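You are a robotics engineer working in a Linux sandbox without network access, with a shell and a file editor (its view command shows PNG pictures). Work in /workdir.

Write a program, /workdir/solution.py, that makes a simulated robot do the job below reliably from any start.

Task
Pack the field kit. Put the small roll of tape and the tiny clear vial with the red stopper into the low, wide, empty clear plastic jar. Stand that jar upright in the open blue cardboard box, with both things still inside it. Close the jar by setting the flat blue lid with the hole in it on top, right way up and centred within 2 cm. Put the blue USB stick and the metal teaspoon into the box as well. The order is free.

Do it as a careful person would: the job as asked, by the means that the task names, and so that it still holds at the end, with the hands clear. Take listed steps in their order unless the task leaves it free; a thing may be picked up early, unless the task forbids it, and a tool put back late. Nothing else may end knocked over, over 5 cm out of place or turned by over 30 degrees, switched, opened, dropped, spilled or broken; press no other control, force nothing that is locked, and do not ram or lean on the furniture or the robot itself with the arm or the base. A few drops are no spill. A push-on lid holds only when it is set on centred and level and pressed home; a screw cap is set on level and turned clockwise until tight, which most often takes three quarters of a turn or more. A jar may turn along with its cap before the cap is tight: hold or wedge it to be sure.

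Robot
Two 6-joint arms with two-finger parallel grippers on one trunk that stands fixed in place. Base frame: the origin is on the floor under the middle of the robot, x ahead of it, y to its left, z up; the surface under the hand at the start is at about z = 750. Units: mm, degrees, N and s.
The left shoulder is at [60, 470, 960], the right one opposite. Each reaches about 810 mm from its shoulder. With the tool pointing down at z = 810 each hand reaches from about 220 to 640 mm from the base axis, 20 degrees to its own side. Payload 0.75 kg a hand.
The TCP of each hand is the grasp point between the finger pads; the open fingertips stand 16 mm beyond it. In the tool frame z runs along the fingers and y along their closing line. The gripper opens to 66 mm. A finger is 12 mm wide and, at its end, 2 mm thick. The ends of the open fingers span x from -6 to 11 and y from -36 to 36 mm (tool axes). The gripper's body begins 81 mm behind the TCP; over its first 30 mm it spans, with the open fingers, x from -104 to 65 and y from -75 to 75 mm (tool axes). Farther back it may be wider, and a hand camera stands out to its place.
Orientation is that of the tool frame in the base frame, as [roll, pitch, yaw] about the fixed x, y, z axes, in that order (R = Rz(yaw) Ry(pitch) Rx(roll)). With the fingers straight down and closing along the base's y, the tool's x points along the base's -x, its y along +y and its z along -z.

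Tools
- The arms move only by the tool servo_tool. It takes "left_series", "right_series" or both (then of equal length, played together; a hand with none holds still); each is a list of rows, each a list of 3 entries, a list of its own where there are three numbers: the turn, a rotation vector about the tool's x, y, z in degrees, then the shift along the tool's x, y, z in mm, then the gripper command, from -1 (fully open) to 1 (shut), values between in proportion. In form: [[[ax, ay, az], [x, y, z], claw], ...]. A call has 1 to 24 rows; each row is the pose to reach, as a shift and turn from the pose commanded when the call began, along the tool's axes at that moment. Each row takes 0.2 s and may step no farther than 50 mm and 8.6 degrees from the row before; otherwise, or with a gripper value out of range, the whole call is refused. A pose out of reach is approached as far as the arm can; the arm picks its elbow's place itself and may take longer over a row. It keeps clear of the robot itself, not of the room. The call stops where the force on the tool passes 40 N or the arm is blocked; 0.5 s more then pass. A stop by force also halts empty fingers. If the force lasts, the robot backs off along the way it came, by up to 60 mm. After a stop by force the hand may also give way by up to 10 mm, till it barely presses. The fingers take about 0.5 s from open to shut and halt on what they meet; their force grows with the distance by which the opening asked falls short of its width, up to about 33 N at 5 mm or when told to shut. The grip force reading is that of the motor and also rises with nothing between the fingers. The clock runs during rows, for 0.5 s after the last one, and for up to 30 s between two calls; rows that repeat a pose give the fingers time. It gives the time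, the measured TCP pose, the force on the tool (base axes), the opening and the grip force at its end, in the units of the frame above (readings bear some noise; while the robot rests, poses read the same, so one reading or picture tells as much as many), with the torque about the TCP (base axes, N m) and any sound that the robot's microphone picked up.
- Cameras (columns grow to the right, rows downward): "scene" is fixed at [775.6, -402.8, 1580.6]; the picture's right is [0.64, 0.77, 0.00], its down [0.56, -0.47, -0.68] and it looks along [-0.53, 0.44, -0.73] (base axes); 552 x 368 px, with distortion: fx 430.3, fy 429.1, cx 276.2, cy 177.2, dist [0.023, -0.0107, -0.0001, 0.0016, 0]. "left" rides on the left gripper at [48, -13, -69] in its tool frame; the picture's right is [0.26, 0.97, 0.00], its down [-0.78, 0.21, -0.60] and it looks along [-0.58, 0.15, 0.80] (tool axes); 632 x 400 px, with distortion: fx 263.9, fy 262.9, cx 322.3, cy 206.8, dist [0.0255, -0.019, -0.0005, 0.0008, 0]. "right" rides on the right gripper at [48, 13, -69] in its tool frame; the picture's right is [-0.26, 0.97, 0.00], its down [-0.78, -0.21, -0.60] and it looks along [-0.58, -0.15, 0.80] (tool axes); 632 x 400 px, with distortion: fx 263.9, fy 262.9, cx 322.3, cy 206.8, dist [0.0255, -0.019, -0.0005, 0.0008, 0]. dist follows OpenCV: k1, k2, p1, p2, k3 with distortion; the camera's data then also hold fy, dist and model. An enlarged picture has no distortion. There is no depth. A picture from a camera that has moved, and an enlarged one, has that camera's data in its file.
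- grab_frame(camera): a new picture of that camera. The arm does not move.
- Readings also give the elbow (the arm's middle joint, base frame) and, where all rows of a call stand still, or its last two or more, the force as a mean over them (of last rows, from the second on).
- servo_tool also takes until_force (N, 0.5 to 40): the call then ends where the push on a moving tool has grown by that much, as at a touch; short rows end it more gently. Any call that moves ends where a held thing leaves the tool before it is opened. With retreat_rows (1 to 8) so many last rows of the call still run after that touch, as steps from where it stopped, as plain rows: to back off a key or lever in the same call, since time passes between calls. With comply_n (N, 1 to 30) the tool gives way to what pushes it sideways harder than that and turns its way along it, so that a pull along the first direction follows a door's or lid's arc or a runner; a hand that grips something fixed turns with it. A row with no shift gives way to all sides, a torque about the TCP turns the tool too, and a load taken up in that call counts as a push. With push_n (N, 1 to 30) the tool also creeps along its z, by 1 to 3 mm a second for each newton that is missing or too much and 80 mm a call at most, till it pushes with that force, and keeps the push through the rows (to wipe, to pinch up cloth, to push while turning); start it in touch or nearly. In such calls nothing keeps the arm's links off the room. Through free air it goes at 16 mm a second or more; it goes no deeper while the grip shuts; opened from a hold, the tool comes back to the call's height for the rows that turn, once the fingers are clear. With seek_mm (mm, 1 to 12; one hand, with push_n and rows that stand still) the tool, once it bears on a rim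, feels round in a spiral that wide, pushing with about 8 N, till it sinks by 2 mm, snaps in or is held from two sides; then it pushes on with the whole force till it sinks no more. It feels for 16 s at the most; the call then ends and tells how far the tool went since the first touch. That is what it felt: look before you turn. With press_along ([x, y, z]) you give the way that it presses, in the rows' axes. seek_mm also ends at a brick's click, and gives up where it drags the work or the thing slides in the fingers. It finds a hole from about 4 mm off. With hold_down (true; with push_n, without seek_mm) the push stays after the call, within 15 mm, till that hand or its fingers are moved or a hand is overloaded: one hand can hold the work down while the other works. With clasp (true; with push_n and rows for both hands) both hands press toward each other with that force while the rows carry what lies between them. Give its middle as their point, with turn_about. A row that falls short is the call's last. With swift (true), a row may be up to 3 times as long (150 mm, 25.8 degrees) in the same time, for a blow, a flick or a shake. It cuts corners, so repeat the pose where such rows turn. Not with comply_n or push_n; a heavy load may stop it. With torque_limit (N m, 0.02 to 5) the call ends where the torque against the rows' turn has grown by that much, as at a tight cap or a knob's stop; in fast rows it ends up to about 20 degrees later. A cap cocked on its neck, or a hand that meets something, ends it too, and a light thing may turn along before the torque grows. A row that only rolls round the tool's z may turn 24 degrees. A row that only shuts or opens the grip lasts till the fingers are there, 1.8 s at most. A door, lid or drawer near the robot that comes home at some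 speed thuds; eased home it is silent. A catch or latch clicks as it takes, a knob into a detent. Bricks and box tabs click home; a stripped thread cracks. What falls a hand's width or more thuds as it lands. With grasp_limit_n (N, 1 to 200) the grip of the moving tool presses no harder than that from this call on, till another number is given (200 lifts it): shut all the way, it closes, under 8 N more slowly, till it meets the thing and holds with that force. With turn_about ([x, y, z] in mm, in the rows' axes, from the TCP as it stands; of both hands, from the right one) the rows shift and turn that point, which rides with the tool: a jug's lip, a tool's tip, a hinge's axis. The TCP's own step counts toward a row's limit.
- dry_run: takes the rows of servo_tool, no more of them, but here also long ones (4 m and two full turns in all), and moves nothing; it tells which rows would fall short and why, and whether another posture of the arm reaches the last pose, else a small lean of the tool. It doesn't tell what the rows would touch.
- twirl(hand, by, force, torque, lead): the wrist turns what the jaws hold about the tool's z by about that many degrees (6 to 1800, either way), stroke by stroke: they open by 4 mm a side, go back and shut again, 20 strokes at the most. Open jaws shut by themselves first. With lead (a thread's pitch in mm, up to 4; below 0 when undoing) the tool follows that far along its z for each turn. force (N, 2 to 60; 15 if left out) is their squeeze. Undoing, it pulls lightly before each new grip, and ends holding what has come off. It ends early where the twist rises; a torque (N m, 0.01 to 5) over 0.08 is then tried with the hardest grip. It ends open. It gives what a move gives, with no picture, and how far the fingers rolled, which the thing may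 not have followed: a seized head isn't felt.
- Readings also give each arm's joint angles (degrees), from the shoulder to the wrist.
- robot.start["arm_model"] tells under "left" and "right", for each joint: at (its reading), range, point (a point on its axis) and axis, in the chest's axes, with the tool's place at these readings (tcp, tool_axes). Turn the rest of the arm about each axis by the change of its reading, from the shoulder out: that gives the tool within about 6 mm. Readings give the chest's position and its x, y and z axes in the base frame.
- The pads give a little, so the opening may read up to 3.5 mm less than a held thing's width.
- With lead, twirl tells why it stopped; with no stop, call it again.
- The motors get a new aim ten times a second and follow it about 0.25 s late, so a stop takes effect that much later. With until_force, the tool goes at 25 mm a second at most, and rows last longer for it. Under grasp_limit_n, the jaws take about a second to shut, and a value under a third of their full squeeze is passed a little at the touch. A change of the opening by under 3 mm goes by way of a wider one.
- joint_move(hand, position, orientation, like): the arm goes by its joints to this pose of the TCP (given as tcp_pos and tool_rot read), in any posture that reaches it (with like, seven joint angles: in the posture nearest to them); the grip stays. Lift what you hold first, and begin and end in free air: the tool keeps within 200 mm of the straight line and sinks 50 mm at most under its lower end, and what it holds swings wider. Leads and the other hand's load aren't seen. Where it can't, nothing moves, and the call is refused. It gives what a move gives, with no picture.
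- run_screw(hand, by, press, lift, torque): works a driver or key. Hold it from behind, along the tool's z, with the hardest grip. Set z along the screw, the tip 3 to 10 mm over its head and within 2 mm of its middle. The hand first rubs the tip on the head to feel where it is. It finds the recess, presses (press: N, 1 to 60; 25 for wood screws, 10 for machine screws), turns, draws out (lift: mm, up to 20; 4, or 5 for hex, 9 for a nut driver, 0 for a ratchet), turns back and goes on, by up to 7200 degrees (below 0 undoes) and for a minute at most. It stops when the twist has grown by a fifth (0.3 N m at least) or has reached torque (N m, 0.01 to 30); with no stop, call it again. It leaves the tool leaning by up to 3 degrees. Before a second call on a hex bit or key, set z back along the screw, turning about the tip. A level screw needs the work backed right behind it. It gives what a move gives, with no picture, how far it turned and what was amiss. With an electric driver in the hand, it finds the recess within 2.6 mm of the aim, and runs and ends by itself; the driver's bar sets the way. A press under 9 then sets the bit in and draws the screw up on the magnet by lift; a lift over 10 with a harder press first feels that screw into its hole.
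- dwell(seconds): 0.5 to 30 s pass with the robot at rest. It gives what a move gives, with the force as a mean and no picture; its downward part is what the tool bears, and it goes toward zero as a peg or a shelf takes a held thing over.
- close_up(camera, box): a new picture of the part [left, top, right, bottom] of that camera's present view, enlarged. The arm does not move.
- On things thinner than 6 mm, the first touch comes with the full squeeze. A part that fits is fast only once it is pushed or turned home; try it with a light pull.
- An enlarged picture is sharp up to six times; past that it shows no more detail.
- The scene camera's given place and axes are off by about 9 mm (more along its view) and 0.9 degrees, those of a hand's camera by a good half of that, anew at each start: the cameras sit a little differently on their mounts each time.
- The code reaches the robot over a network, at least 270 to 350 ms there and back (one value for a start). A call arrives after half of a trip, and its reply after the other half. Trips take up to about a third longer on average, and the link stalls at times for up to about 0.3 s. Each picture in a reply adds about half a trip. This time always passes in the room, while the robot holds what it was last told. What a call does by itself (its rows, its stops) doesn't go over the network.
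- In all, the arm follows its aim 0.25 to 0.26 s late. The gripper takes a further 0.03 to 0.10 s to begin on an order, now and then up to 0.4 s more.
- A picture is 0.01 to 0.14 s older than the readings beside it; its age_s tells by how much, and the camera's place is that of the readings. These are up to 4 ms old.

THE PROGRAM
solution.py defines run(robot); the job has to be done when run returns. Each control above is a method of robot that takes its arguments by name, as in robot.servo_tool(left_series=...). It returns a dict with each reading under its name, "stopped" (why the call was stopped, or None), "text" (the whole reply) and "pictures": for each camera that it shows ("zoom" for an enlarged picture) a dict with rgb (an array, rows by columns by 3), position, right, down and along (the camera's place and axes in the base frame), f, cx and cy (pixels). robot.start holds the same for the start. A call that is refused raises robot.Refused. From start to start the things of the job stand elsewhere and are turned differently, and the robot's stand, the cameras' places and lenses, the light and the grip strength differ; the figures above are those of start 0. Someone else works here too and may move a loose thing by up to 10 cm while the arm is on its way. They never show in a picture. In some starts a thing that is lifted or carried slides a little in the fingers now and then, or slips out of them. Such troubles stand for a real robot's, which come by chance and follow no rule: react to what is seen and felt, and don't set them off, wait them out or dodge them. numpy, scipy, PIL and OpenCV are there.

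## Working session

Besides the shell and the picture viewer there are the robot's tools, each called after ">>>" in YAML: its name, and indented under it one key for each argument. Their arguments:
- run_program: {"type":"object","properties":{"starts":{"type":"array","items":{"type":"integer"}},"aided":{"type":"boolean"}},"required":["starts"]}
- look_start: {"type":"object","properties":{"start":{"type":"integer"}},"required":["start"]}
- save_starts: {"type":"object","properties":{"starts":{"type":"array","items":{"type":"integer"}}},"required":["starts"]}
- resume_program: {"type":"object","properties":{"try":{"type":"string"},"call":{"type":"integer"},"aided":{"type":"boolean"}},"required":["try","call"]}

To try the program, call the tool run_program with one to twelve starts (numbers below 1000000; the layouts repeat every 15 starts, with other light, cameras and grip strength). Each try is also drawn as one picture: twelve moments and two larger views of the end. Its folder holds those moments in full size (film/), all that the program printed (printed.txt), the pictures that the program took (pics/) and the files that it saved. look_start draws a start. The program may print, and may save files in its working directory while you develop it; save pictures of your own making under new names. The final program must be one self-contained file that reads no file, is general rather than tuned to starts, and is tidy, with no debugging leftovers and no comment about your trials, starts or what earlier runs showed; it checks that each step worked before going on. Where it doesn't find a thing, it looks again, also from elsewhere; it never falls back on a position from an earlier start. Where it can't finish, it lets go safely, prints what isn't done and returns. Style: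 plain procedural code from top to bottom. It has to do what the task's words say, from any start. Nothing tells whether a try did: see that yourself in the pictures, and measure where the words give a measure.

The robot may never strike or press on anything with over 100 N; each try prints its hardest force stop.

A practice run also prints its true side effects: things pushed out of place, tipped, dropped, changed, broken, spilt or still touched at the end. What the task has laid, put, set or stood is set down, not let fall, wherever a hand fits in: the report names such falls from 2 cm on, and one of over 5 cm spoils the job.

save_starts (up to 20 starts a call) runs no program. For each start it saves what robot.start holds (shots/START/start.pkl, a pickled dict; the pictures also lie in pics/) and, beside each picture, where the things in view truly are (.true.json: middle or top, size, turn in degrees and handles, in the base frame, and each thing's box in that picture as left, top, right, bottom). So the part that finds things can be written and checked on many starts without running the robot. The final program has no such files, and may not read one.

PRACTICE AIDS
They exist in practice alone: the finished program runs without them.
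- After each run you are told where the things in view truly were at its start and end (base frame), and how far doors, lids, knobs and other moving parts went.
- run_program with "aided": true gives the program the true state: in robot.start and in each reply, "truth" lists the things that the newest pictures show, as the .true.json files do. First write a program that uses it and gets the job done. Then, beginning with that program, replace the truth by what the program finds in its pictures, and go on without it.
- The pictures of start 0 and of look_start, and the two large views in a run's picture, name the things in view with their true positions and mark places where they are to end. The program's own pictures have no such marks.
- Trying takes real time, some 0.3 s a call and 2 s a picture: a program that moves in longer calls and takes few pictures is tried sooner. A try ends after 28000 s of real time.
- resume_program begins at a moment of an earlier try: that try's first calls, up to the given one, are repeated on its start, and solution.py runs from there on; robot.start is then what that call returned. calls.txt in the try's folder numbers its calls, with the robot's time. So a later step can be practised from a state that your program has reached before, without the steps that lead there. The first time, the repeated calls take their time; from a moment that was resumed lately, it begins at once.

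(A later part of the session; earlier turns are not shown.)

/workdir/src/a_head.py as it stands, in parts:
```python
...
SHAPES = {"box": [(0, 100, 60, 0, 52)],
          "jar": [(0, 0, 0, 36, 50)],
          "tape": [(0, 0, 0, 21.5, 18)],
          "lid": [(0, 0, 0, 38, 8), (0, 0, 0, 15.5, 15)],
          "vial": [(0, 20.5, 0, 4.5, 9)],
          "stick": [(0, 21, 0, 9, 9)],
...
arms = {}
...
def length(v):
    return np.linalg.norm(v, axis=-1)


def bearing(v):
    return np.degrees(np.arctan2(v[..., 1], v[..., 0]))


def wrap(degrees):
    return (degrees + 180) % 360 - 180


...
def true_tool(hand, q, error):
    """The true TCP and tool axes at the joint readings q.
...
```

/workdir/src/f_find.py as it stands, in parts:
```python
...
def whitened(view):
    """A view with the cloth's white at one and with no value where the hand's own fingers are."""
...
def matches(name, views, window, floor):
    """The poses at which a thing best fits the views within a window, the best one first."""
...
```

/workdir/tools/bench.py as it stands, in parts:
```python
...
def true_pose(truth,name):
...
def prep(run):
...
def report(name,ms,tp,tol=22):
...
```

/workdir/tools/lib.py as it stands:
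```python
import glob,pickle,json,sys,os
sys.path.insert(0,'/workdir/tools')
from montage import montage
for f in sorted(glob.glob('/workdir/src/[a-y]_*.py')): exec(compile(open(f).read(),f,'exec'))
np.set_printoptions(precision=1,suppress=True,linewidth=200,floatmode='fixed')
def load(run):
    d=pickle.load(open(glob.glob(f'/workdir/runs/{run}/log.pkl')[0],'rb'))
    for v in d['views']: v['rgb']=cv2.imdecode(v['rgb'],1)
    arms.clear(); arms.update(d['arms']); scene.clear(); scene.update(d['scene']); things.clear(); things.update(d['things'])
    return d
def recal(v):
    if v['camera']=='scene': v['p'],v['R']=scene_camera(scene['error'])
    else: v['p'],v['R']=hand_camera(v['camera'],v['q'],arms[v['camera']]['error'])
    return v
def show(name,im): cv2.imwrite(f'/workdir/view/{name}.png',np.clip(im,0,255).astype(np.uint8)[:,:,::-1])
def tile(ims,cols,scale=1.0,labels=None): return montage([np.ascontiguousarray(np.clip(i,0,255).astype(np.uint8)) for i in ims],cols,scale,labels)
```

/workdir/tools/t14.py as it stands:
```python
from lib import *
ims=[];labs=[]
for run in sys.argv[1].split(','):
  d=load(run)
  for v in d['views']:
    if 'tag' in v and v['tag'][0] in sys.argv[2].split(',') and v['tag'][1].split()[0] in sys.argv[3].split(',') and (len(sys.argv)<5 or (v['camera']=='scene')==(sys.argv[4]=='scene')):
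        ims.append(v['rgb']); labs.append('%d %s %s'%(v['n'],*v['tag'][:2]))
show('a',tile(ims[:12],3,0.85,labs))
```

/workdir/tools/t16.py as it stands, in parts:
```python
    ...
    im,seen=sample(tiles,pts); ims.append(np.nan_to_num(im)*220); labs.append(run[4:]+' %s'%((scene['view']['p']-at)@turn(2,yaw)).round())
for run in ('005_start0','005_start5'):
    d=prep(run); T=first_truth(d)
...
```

```bash
cd /workdir/tools && python3 t14.py 005_start0 spoon,stick,jar hover,lifted,carried,left hand && cp ../view/a.png ../view/a1.png && python3 t14.py 005_start0 tape,vial,lid hover,lifted,carried,left hand && cp ../view/a.png ../view/a2.png; cat ../runs/005_start0/printed.txt
```

```text
spoon right  cost 2 lean 0 [ 282.0 -271.0  750.0] [342.9 -45.1 752.0]
   hover w66.0 [  0.4  -0.2 -77.1] t0
   down 0.9 w31.9 [-0.8 -0.4 -0.3] t0
   shut w5.2 [-0.4  3.3 -3.6] t12
   lifted w5.2 [ 0.3  3.8 -4.2] t12
   carried w5.2 [ 4.5 -1.6 -3.9] t12
   lowered 0.6 w5.2 [ 4.7 -1.8 -2.9] t13
   open w11.0 [ 4.9 -2.6 -3.0] t13
   left w65.4 [  5.5  -1.2 -68.4] t13
   goal [342.9 -45.1 752.0] is [348.0 -45.0 749.0]
stick left  cost 13 lean -20 [425.0  70.0 750.0] [380.2 -73.1 752.0]
   hover w66.1 [  1.5   1.1 -73.4] t0
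   down 0.8 w41.9 [ 0.8 -0.1  0.4] t0
   shut w17.1 [1.2 2.0 0.3] t0
   lifted w17.1 [1.1 2.1 1.0] t1
   carried w17.1 [ 4.1  2.8 -0.3] t0
   lowered 2.5 w17.1 [ 4.2  3.7 -0.4] t0
   open w23.2 [ 4.2  3.5 -1.9] t0
   left w65.8 [  5.9   2.7 -64.6] t0
   goal [380.2 -73.1 752.0] is [385.0 -74.0 752.0]
jar left  cost 16 lean 0 [615.0 232.0 753.0] [272.5 -25.6 752.0]
   hover w65.8 [  0.3  -1.6 -70.0] t0
   down 1.9 w22.1 [ 0.9 -1.9  0.6] t0
   shut w2.4 [3.0 1.9 0.4] t0
   lifted w2.4 [ 2.4  1.8 -0.1] t0
   carried w2.4 [-2.0  0.3 -1.3] t0
   lowered 1.3 w2.4 [-2.6 -0.1 -0.9] t0
   open w14.7 [-2.7 -0.5 -1.5] t0
   left w65.9 [ -1.8  -1.6 -76.5] t0
   goal [272.5 -25.6 752.0] is [275.0 -26.0 752.0]
tape left  cost 37 lean 0 [248.0 276.0 750.0] [274.4 -19.7 766.0]
   hover w65.9 [  5.3  -4.0 -82.1] t0
   down 1.3 w26.8 [ 0.8  0.1 -1.0] t0
   shut w8.9 [-1.4  0.6 -1.7] t0
   lifted w8.9 [-1.3  0.8 -1.9] t1
   carried w8.8 [-3.4 -0.7 -2.0] t0
   lowered 1.8 w8.9 [-3.0 -1.4 -2.4] t1
   open w14.8 [-4.7  0.6 -9.0] t0 MOVED jar [ 0.0 -3.0  0.0]
   left w65.8 [ -2.8   0.2 -70.6] t0
   goal [274.4 -19.7 766.0] is [278.0 -22.0 756.0]
vial left  cost 34 lean 0 [535.0 200.0 753.0] [276.0 -26.4 772.0]
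   hover w65.8 [  1.8   2.2 -76.2] t89
   down 1.7 w28.2 [-1.1  0.3  1.2] t89
   shut w7.6 [-0.8 -2.1  0.7] t90
   lifted w7.6 [-1.0 -1.4  1.3] t90
   carried w7.6 [ 1.1  1.0 -0.3] t90
   lowered 2.3 w7.6 [0.6 1.3 0.1] t90
   open w13.5 [0.2 1.5 0.0] t89
   left w65.9 [  0.7   1.3 -54.2] t89
   goal [276.0 -26.4 772.0] is [277.7 -26.5 774.0]
lid left  cost 0 lean 0 [345.0 117.0 750.0] [276.0 -30.0 801.0]
   hover w65.9 [  1.6  -2.2 -78.3] t0
   down 0.5 w53.9 [-0.0 -0.2  0.5] t0
   shut w31.5 [ 0.3 -1.2  0.1] t0
   lifted w31.5 [ 0.1 -0.8  0.2] t0
   carried w31.5 [-0.4 -1.2 -0.1] t0
   lowered 1.3 w31.5 [ 0.2 -1.6 -1.1] t0
   open w43.5 [-0.6 -2.1 -7.4] t5
   left w66.2 [ -1.0  -1.3 -26.6] t5
   goal [276.0 -30.0 801.0] is [278.0 -29.0 795.0]
```

View /workdir/view/a1.png

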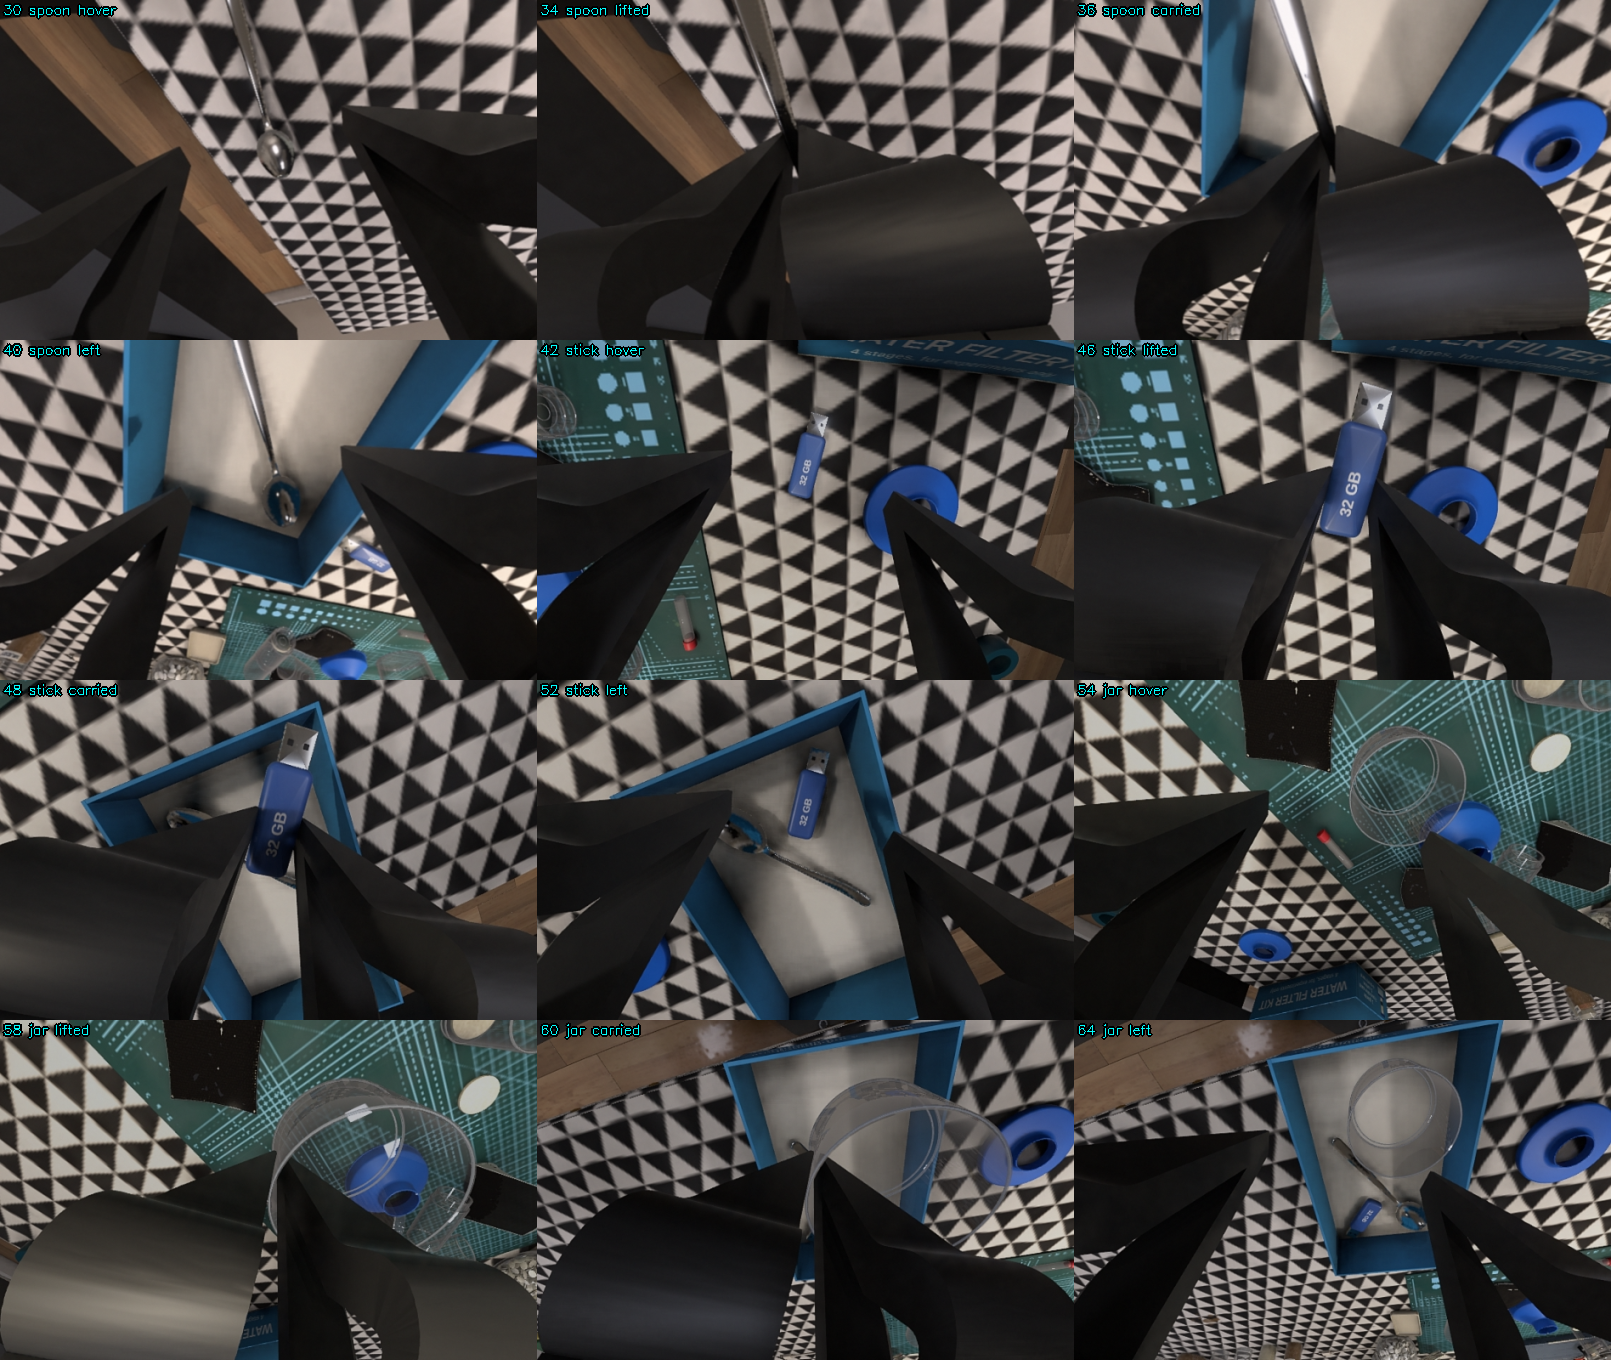

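View /workdir/view/a2.png

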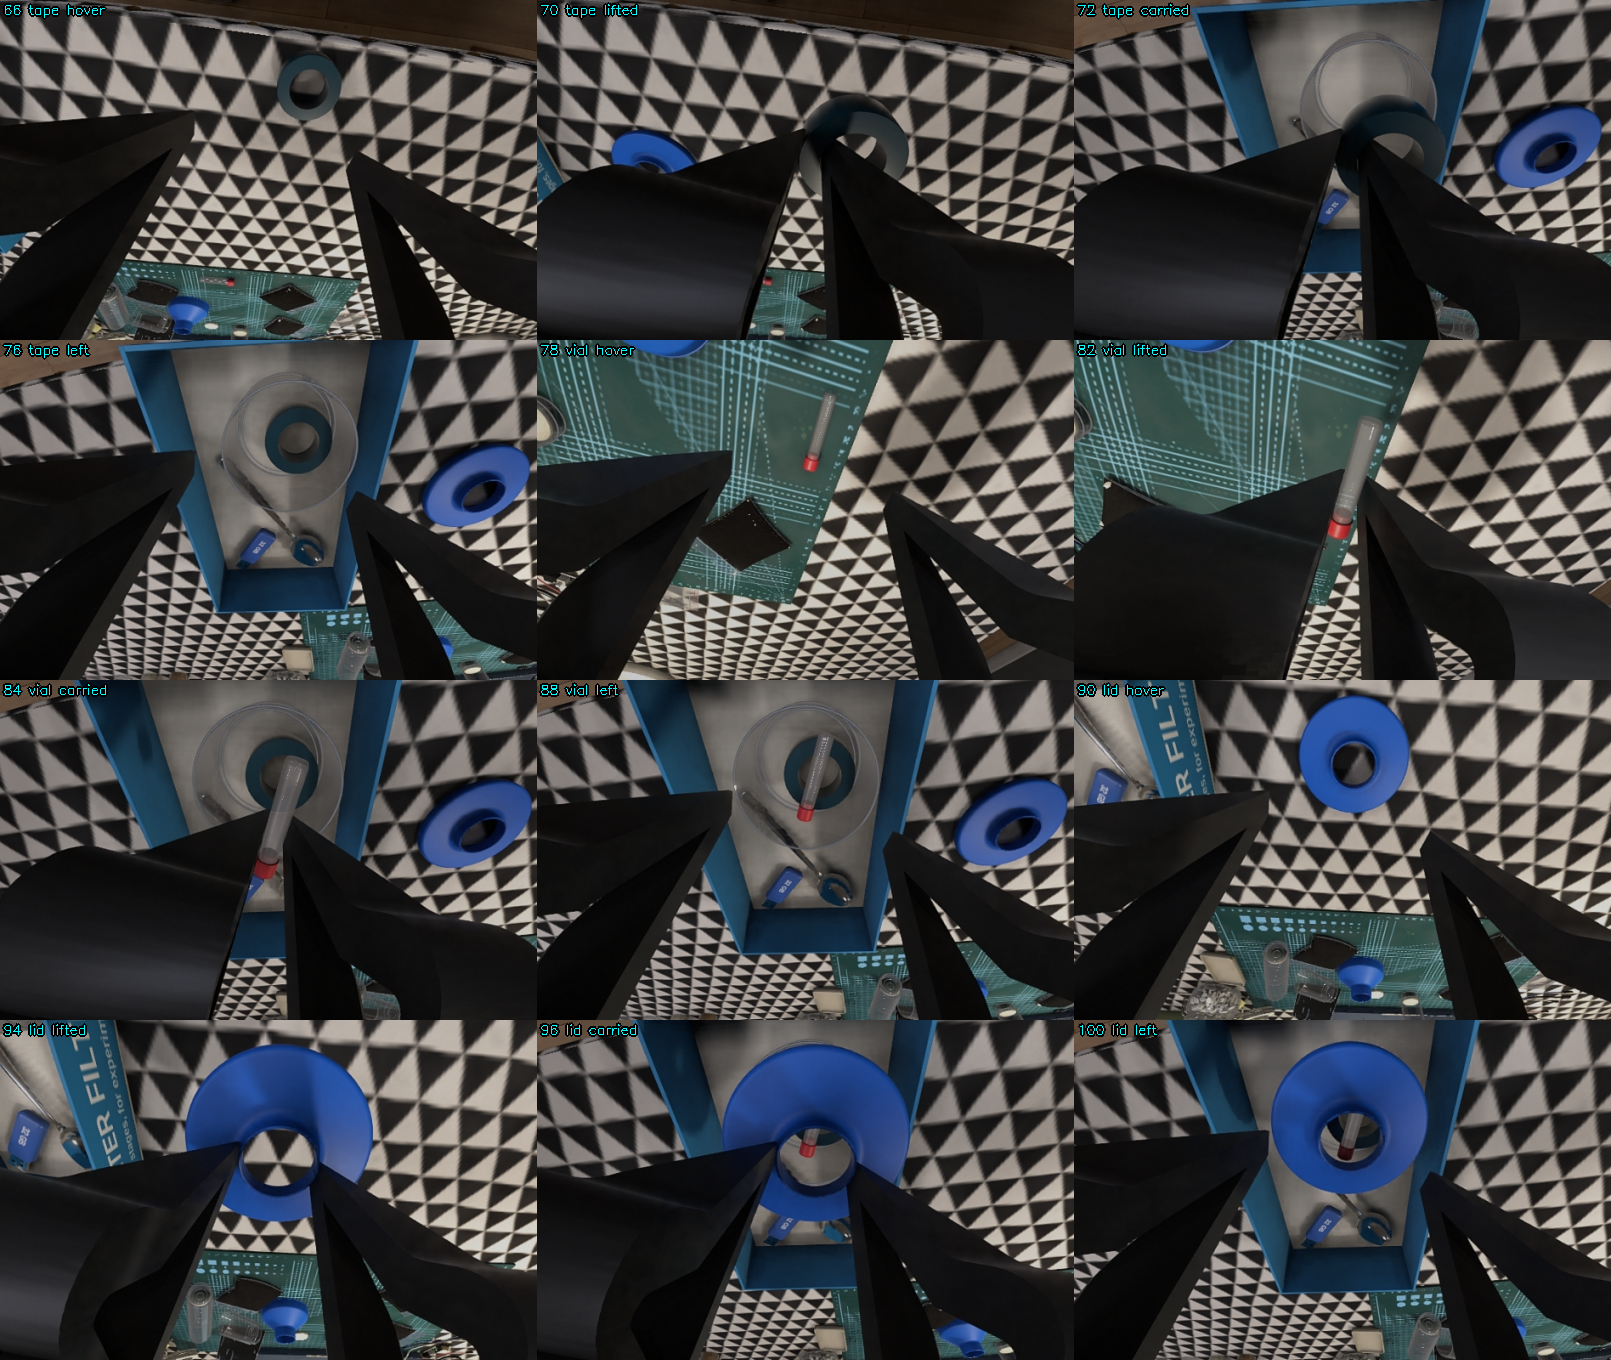

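```bash
cd /workdir/tools && cat > t20.py <<'EOF'
from bench import *
for run in ('005_start0','005_start5'):
    d=prep(run)
    for v in d['views']:
        tag=v.get('tag')
        if not tag: continue
        name,t,grip=tag; t=t.split()[0]
        if v['camera']!='scene' and t in('lifted','carried') and v['width']>1:
            p,R=true_tool(v['camera'],v['q'],arms[v['camera']]['error']); Rz=R@grip[1].T; at=p-Rz@grip[0]; yaw=bearing(Rz[:,0])
            w=whitened(v); r=110
            s=''
            for dz in (-4,0,4):
                ms=[m for m in matches(name,[w],(at[0]-r,at[0]+r,at[1]-r,at[1]+r),at[2]+dz) if length(m['at']-at)<20]
                s+=' | '+('%.2f %s %.0f'%(ms[0]['score'],((ms[0]['at']-at)@R)[:2],wrap(ms[0]['yaw']-yaw) if SHAPES[name][0][1] else 0) if ms else '-')
            print(run[4:],name,t,s)
        if t in('carried','left'):
            tp=true_pose(v['truth'],'box'); at=tp[0]; r=200
            print('      box',v['camera'],name,t,report('box',matches('box',[whitened(v)],(at[0]-r,at[0]+r,at[1]-r,at[1]+r),750),tp))
EOF
python3 t20.py; grep -E "down|shut" ../runs/005_start5/printed.txt
```

```text
start0 spoon lifted  | - | - | -
start0 spoon carried  | - | - | -
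      box right spoon carried box 0.35(-2,-0,-1)/0.35
      box scene spoon carried box 0.83(-4,0,-0)/0.47
      box right spoon left box 0.47(-1,-0,-0)/0.34
      box scene spoon left box 0.87(-4,0,-0)/0.51
start0 stick lifted  | 0.76 [0.7 0.3] -1 | 0.75 [ 1.4 -0.2] -1 | 0.69 [ 2.3 -0.8] -1
start0 stick carried  | 0.75 [0.3 0.1] -1 | 0.73 [ 1.7 -0.3] -1 | 0.63 [ 2.1 -1.4] -3
      box left stick carried box 0.41(-2,-1)/0.38
      box scene stick carried box 0.84(-4,0,-0)/0.47
      box left stick left box 0.53(-3,0,-2)/0.41
      box scene stick left box 0.81(-4,0,-0)/0.48
start0 jar lifted  | 0.67 [1.7 1.8] 0 | 0.67 [ 1.8 -1.7] 0 | 0.59 [ 1.5 -3.3] 0
start0 jar carried  | 0.38 [0.4 1.8] 0 | 0.41 [ 1.2 -2.4] 0 | 0.32 [ 0.8 -5.6] 0
      box left jar carried box 0.48(-2,0,0)/0.45
      box scene jar carried box 0.73(-4,0,-0)/0.60
      box left jar left box 0.74(-2,-1,-1)/0.45
      box scene jar left box 0.75(-4,0,-0)/0.59
start0 tape lifted  | 0.35 [0.1 1.8] 0 | 0.31 [ 2.1 -1.1] 0 | 0.28 [ 3.3 -2.9] 0
start0 tape carried  | 0.47 [-0.4  2.1] 0 | 0.44 [ 1.8 -0.8] 0 | 0.42 [ 4.0 -3.4] 0
      box left tape carried box 0.33(-2,-2,-1)/0.28
      box scene tape carried box 0.73(-4,0,-0)/0.59
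      box left tape left box 0.44(1,-2,-0)/0.42
      box scene tape left box 0.73(-4,1,-0)/0.61
start0 vial lifted  | - | - | -
start0 vial carried  | - | - | -
      box left vial carried box MISS/0.24!!
      box scene vial carried box 0.73(-4,0,-0)/0.54
      box left vial left box 0.50(2,-2,-0)/0.36
      box scene vial left box 0.71(-4,0,-0)/0.54
start0 lid lifted  | 0.63 [3.5 0.8] 0 | 0.86 [2.9 0.4] 0 | 0.62 [ 4.5 -1.7] 0
start0 lid carried  | 0.59 [3.9 0.7] 0 | 0.79 [3.1 0.8] 0 | 0.61 [ 3.8 -0.1] 0
      box left lid carried box 0.29(2,-3,-1)/0.25
      box scene lid carried box 0.72(-4,0,-0)/0.52
      box left lid left box 0.50(1,-2)/0.38
      box scene lid left box 0.71(-4,0,-0)/0.53
start5 spoon lifted  | - | - | -
start5 spoon carried  | - | - | -
      box right spoon carried box 0.49(-6,3,1)/0.31
      box scene spoon carried box 0.76(-6,5,0)/0.43
      box right spoon left box 0.51(-4,4,0)/0.34
      box scene spoon left box 0.83(-6,5,0)/0.46
start5 stick lifted  | 0.79 [8.9 0.2] -0 | 0.60 [10.7  2.3] 8 | 0.50 [14.3  1.5] 10
start5 stick carried  | 0.81 [9.0 0.3] -0 | 0.68 [11.0  0.0] -0 | 0.49 [14.3  1.8] 4
      box left stick carried box 0.36(-5,1,0)/0.30
      box scene stick carried box 0.53(-6,5,0)/0.40
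      box left stick left box 0.66(-6,2)/0.45
      box scene stick left box 0.54(-6,5)/0.40
start5 stick lifted  | 0.64 [17.3 -0.5] -178 | 0.63 [17.5  0.5] -177 | 0.60 [17.7  1.2] -176
start5 stick carried  | 0.61 [15.8 -0.4] 180 | 0.57 [16.8  0.7] -177 | 0.52 [17.7  1.7] -174
      box right stick carried box 0.60(-5,3,1)/0.42
      box scene stick carried box 0.69(-6,5,0)/0.43
      box right stick left box 0.81(-4,4,0)/0.68
      box scene stick left box 0.71(-6,5,0)/0.46
start5 jar lifted  | 0.49 [-3.0 -2.0] 0 | 0.49 [-1.0  2.1] 0 | 0.48 [-1.7  3.9] 0
start5 jar carried  | 0.22 [-3.1 -2.3] 0 | 0.25 [-0.6  2.2] 0 | -
      box left jar carried box 0.27(-5,3,-0)/0.22
      box scene jar carried box 0.68(-6,4,1)/0.44
      box left jar left box 0.60(-5,1)/0.40
      box scene jar left box 0.74(-6,5,1)/0.45
      box left tape carried box 0.41(-4,3,-0)/0.28
      box scene tape carried box 0.79(-6,5,0)/0.51
      box left tape left box 0.51(-4,3)/0.38
      box scene tape left box 0.77(-6,5,0)/0.50
      box left tape carried box 0.42(-5,3)/0.28
      box scene tape carried box 0.79(-6,5,0)/0.52
      box left tape left box 0.58(-4,3)/0.42
      box scene tape left box 0.77(-6,5,0)/0.50
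      box left tape carried box 0.45(-4,3)/0.31
      box scene tape carried box 0.79(-6,5,0)/0.52
      box left tape left box 0.46(-4,3)/0.29
      box scene tape left box 0.74(-6,5,0)/0.50
      box left vial carried box 0.49(-5,3,-0)/0.31
      box scene vial carried box 0.78(-6,5,0)/0.50
      box left vial left box 0.53(-4,2)/0.33
      box scene vial left box 0.75(-6,5,0)/0.49
start5 vial lifted  | - | - | -
start5 vial carried  | - | - | -
      box left vial carried box 0.37(-6,3,-0)/0.28
      box scene vial carried box 0.78(-6,5,0)/0.49
      box left vial left box 0.53(-4,2)/0.30
      box scene vial left box 0.77(-6,5,0)/0.48
start5 lid lifted  | 0.74 [-1.8  0.0] 0 | 0.78 [-0.4  1.2] 0 | 0.50 [0.1 3.1] 0
start5 lid carried  | 0.66 [-1.6  0.4] 0 | 0.76 [-0.8  0.6] 0 | 0.55 [-0.1  1.9] 0
      box right lid carried box 0.39(-5,6,1)/0.34
      box scene lid carried box 0.73(-6,5,0)/0.48
      box right lid left box 0.44(-5,5,1)/0.36
      box scene lid left box 0.74(-6,5,0)/0.44
   down 0.9 w32.0 [ 0.6  0.1 -0.6] t0
   shut w4.8 [ 0.7  3.5 -3.5] t12
   down 0.7 w42.1 [ 0.7 -0.2  0.0] t0
   shut w17.5 [ 0.2  0.3 -0.9] t0
   down 1.5 w41.8 [-1.0  0.4  1.1] t0
   shut w17.2 [-2.0  7.2  1.0] t0
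   down 1.6 w21.5 [ 0.1 -0.8  1.6] t0
   shut w3.5 [11.2  1.2  1.8] t1
   down 11.4 w27.5 [  0.9  -2.5 -10.0] t1
   shut w0.3 [  0.7   9.2 -10.3] t0
   down 13.6 w27.7 [ 0.6 -2.8 -9.8] t0
   shut w0.0 [  0.1   6.9 -10.1] t0
   down 10.1 w27.6 [ 0.0 -2.2 -9.2] t0
   shut w8.3 [-0.1  7.6 -9.3] t0
   down 5.5 w27.8 [ 0.9  1.4 -5.5] t89
   shut w7.0 [ 0.8 -7.7 -6.3] t90
   down 4.0 w27.8 [-0.4 -0.6 -4.0] t89
   shut w7.8 [-0.3 -1.4 -4.6] t89
   down 1.3 w53.7 [ 0.3 -0.8  0.2] t0
   shut w31.1 [-0.3 -8.0 -0.6] t0
```

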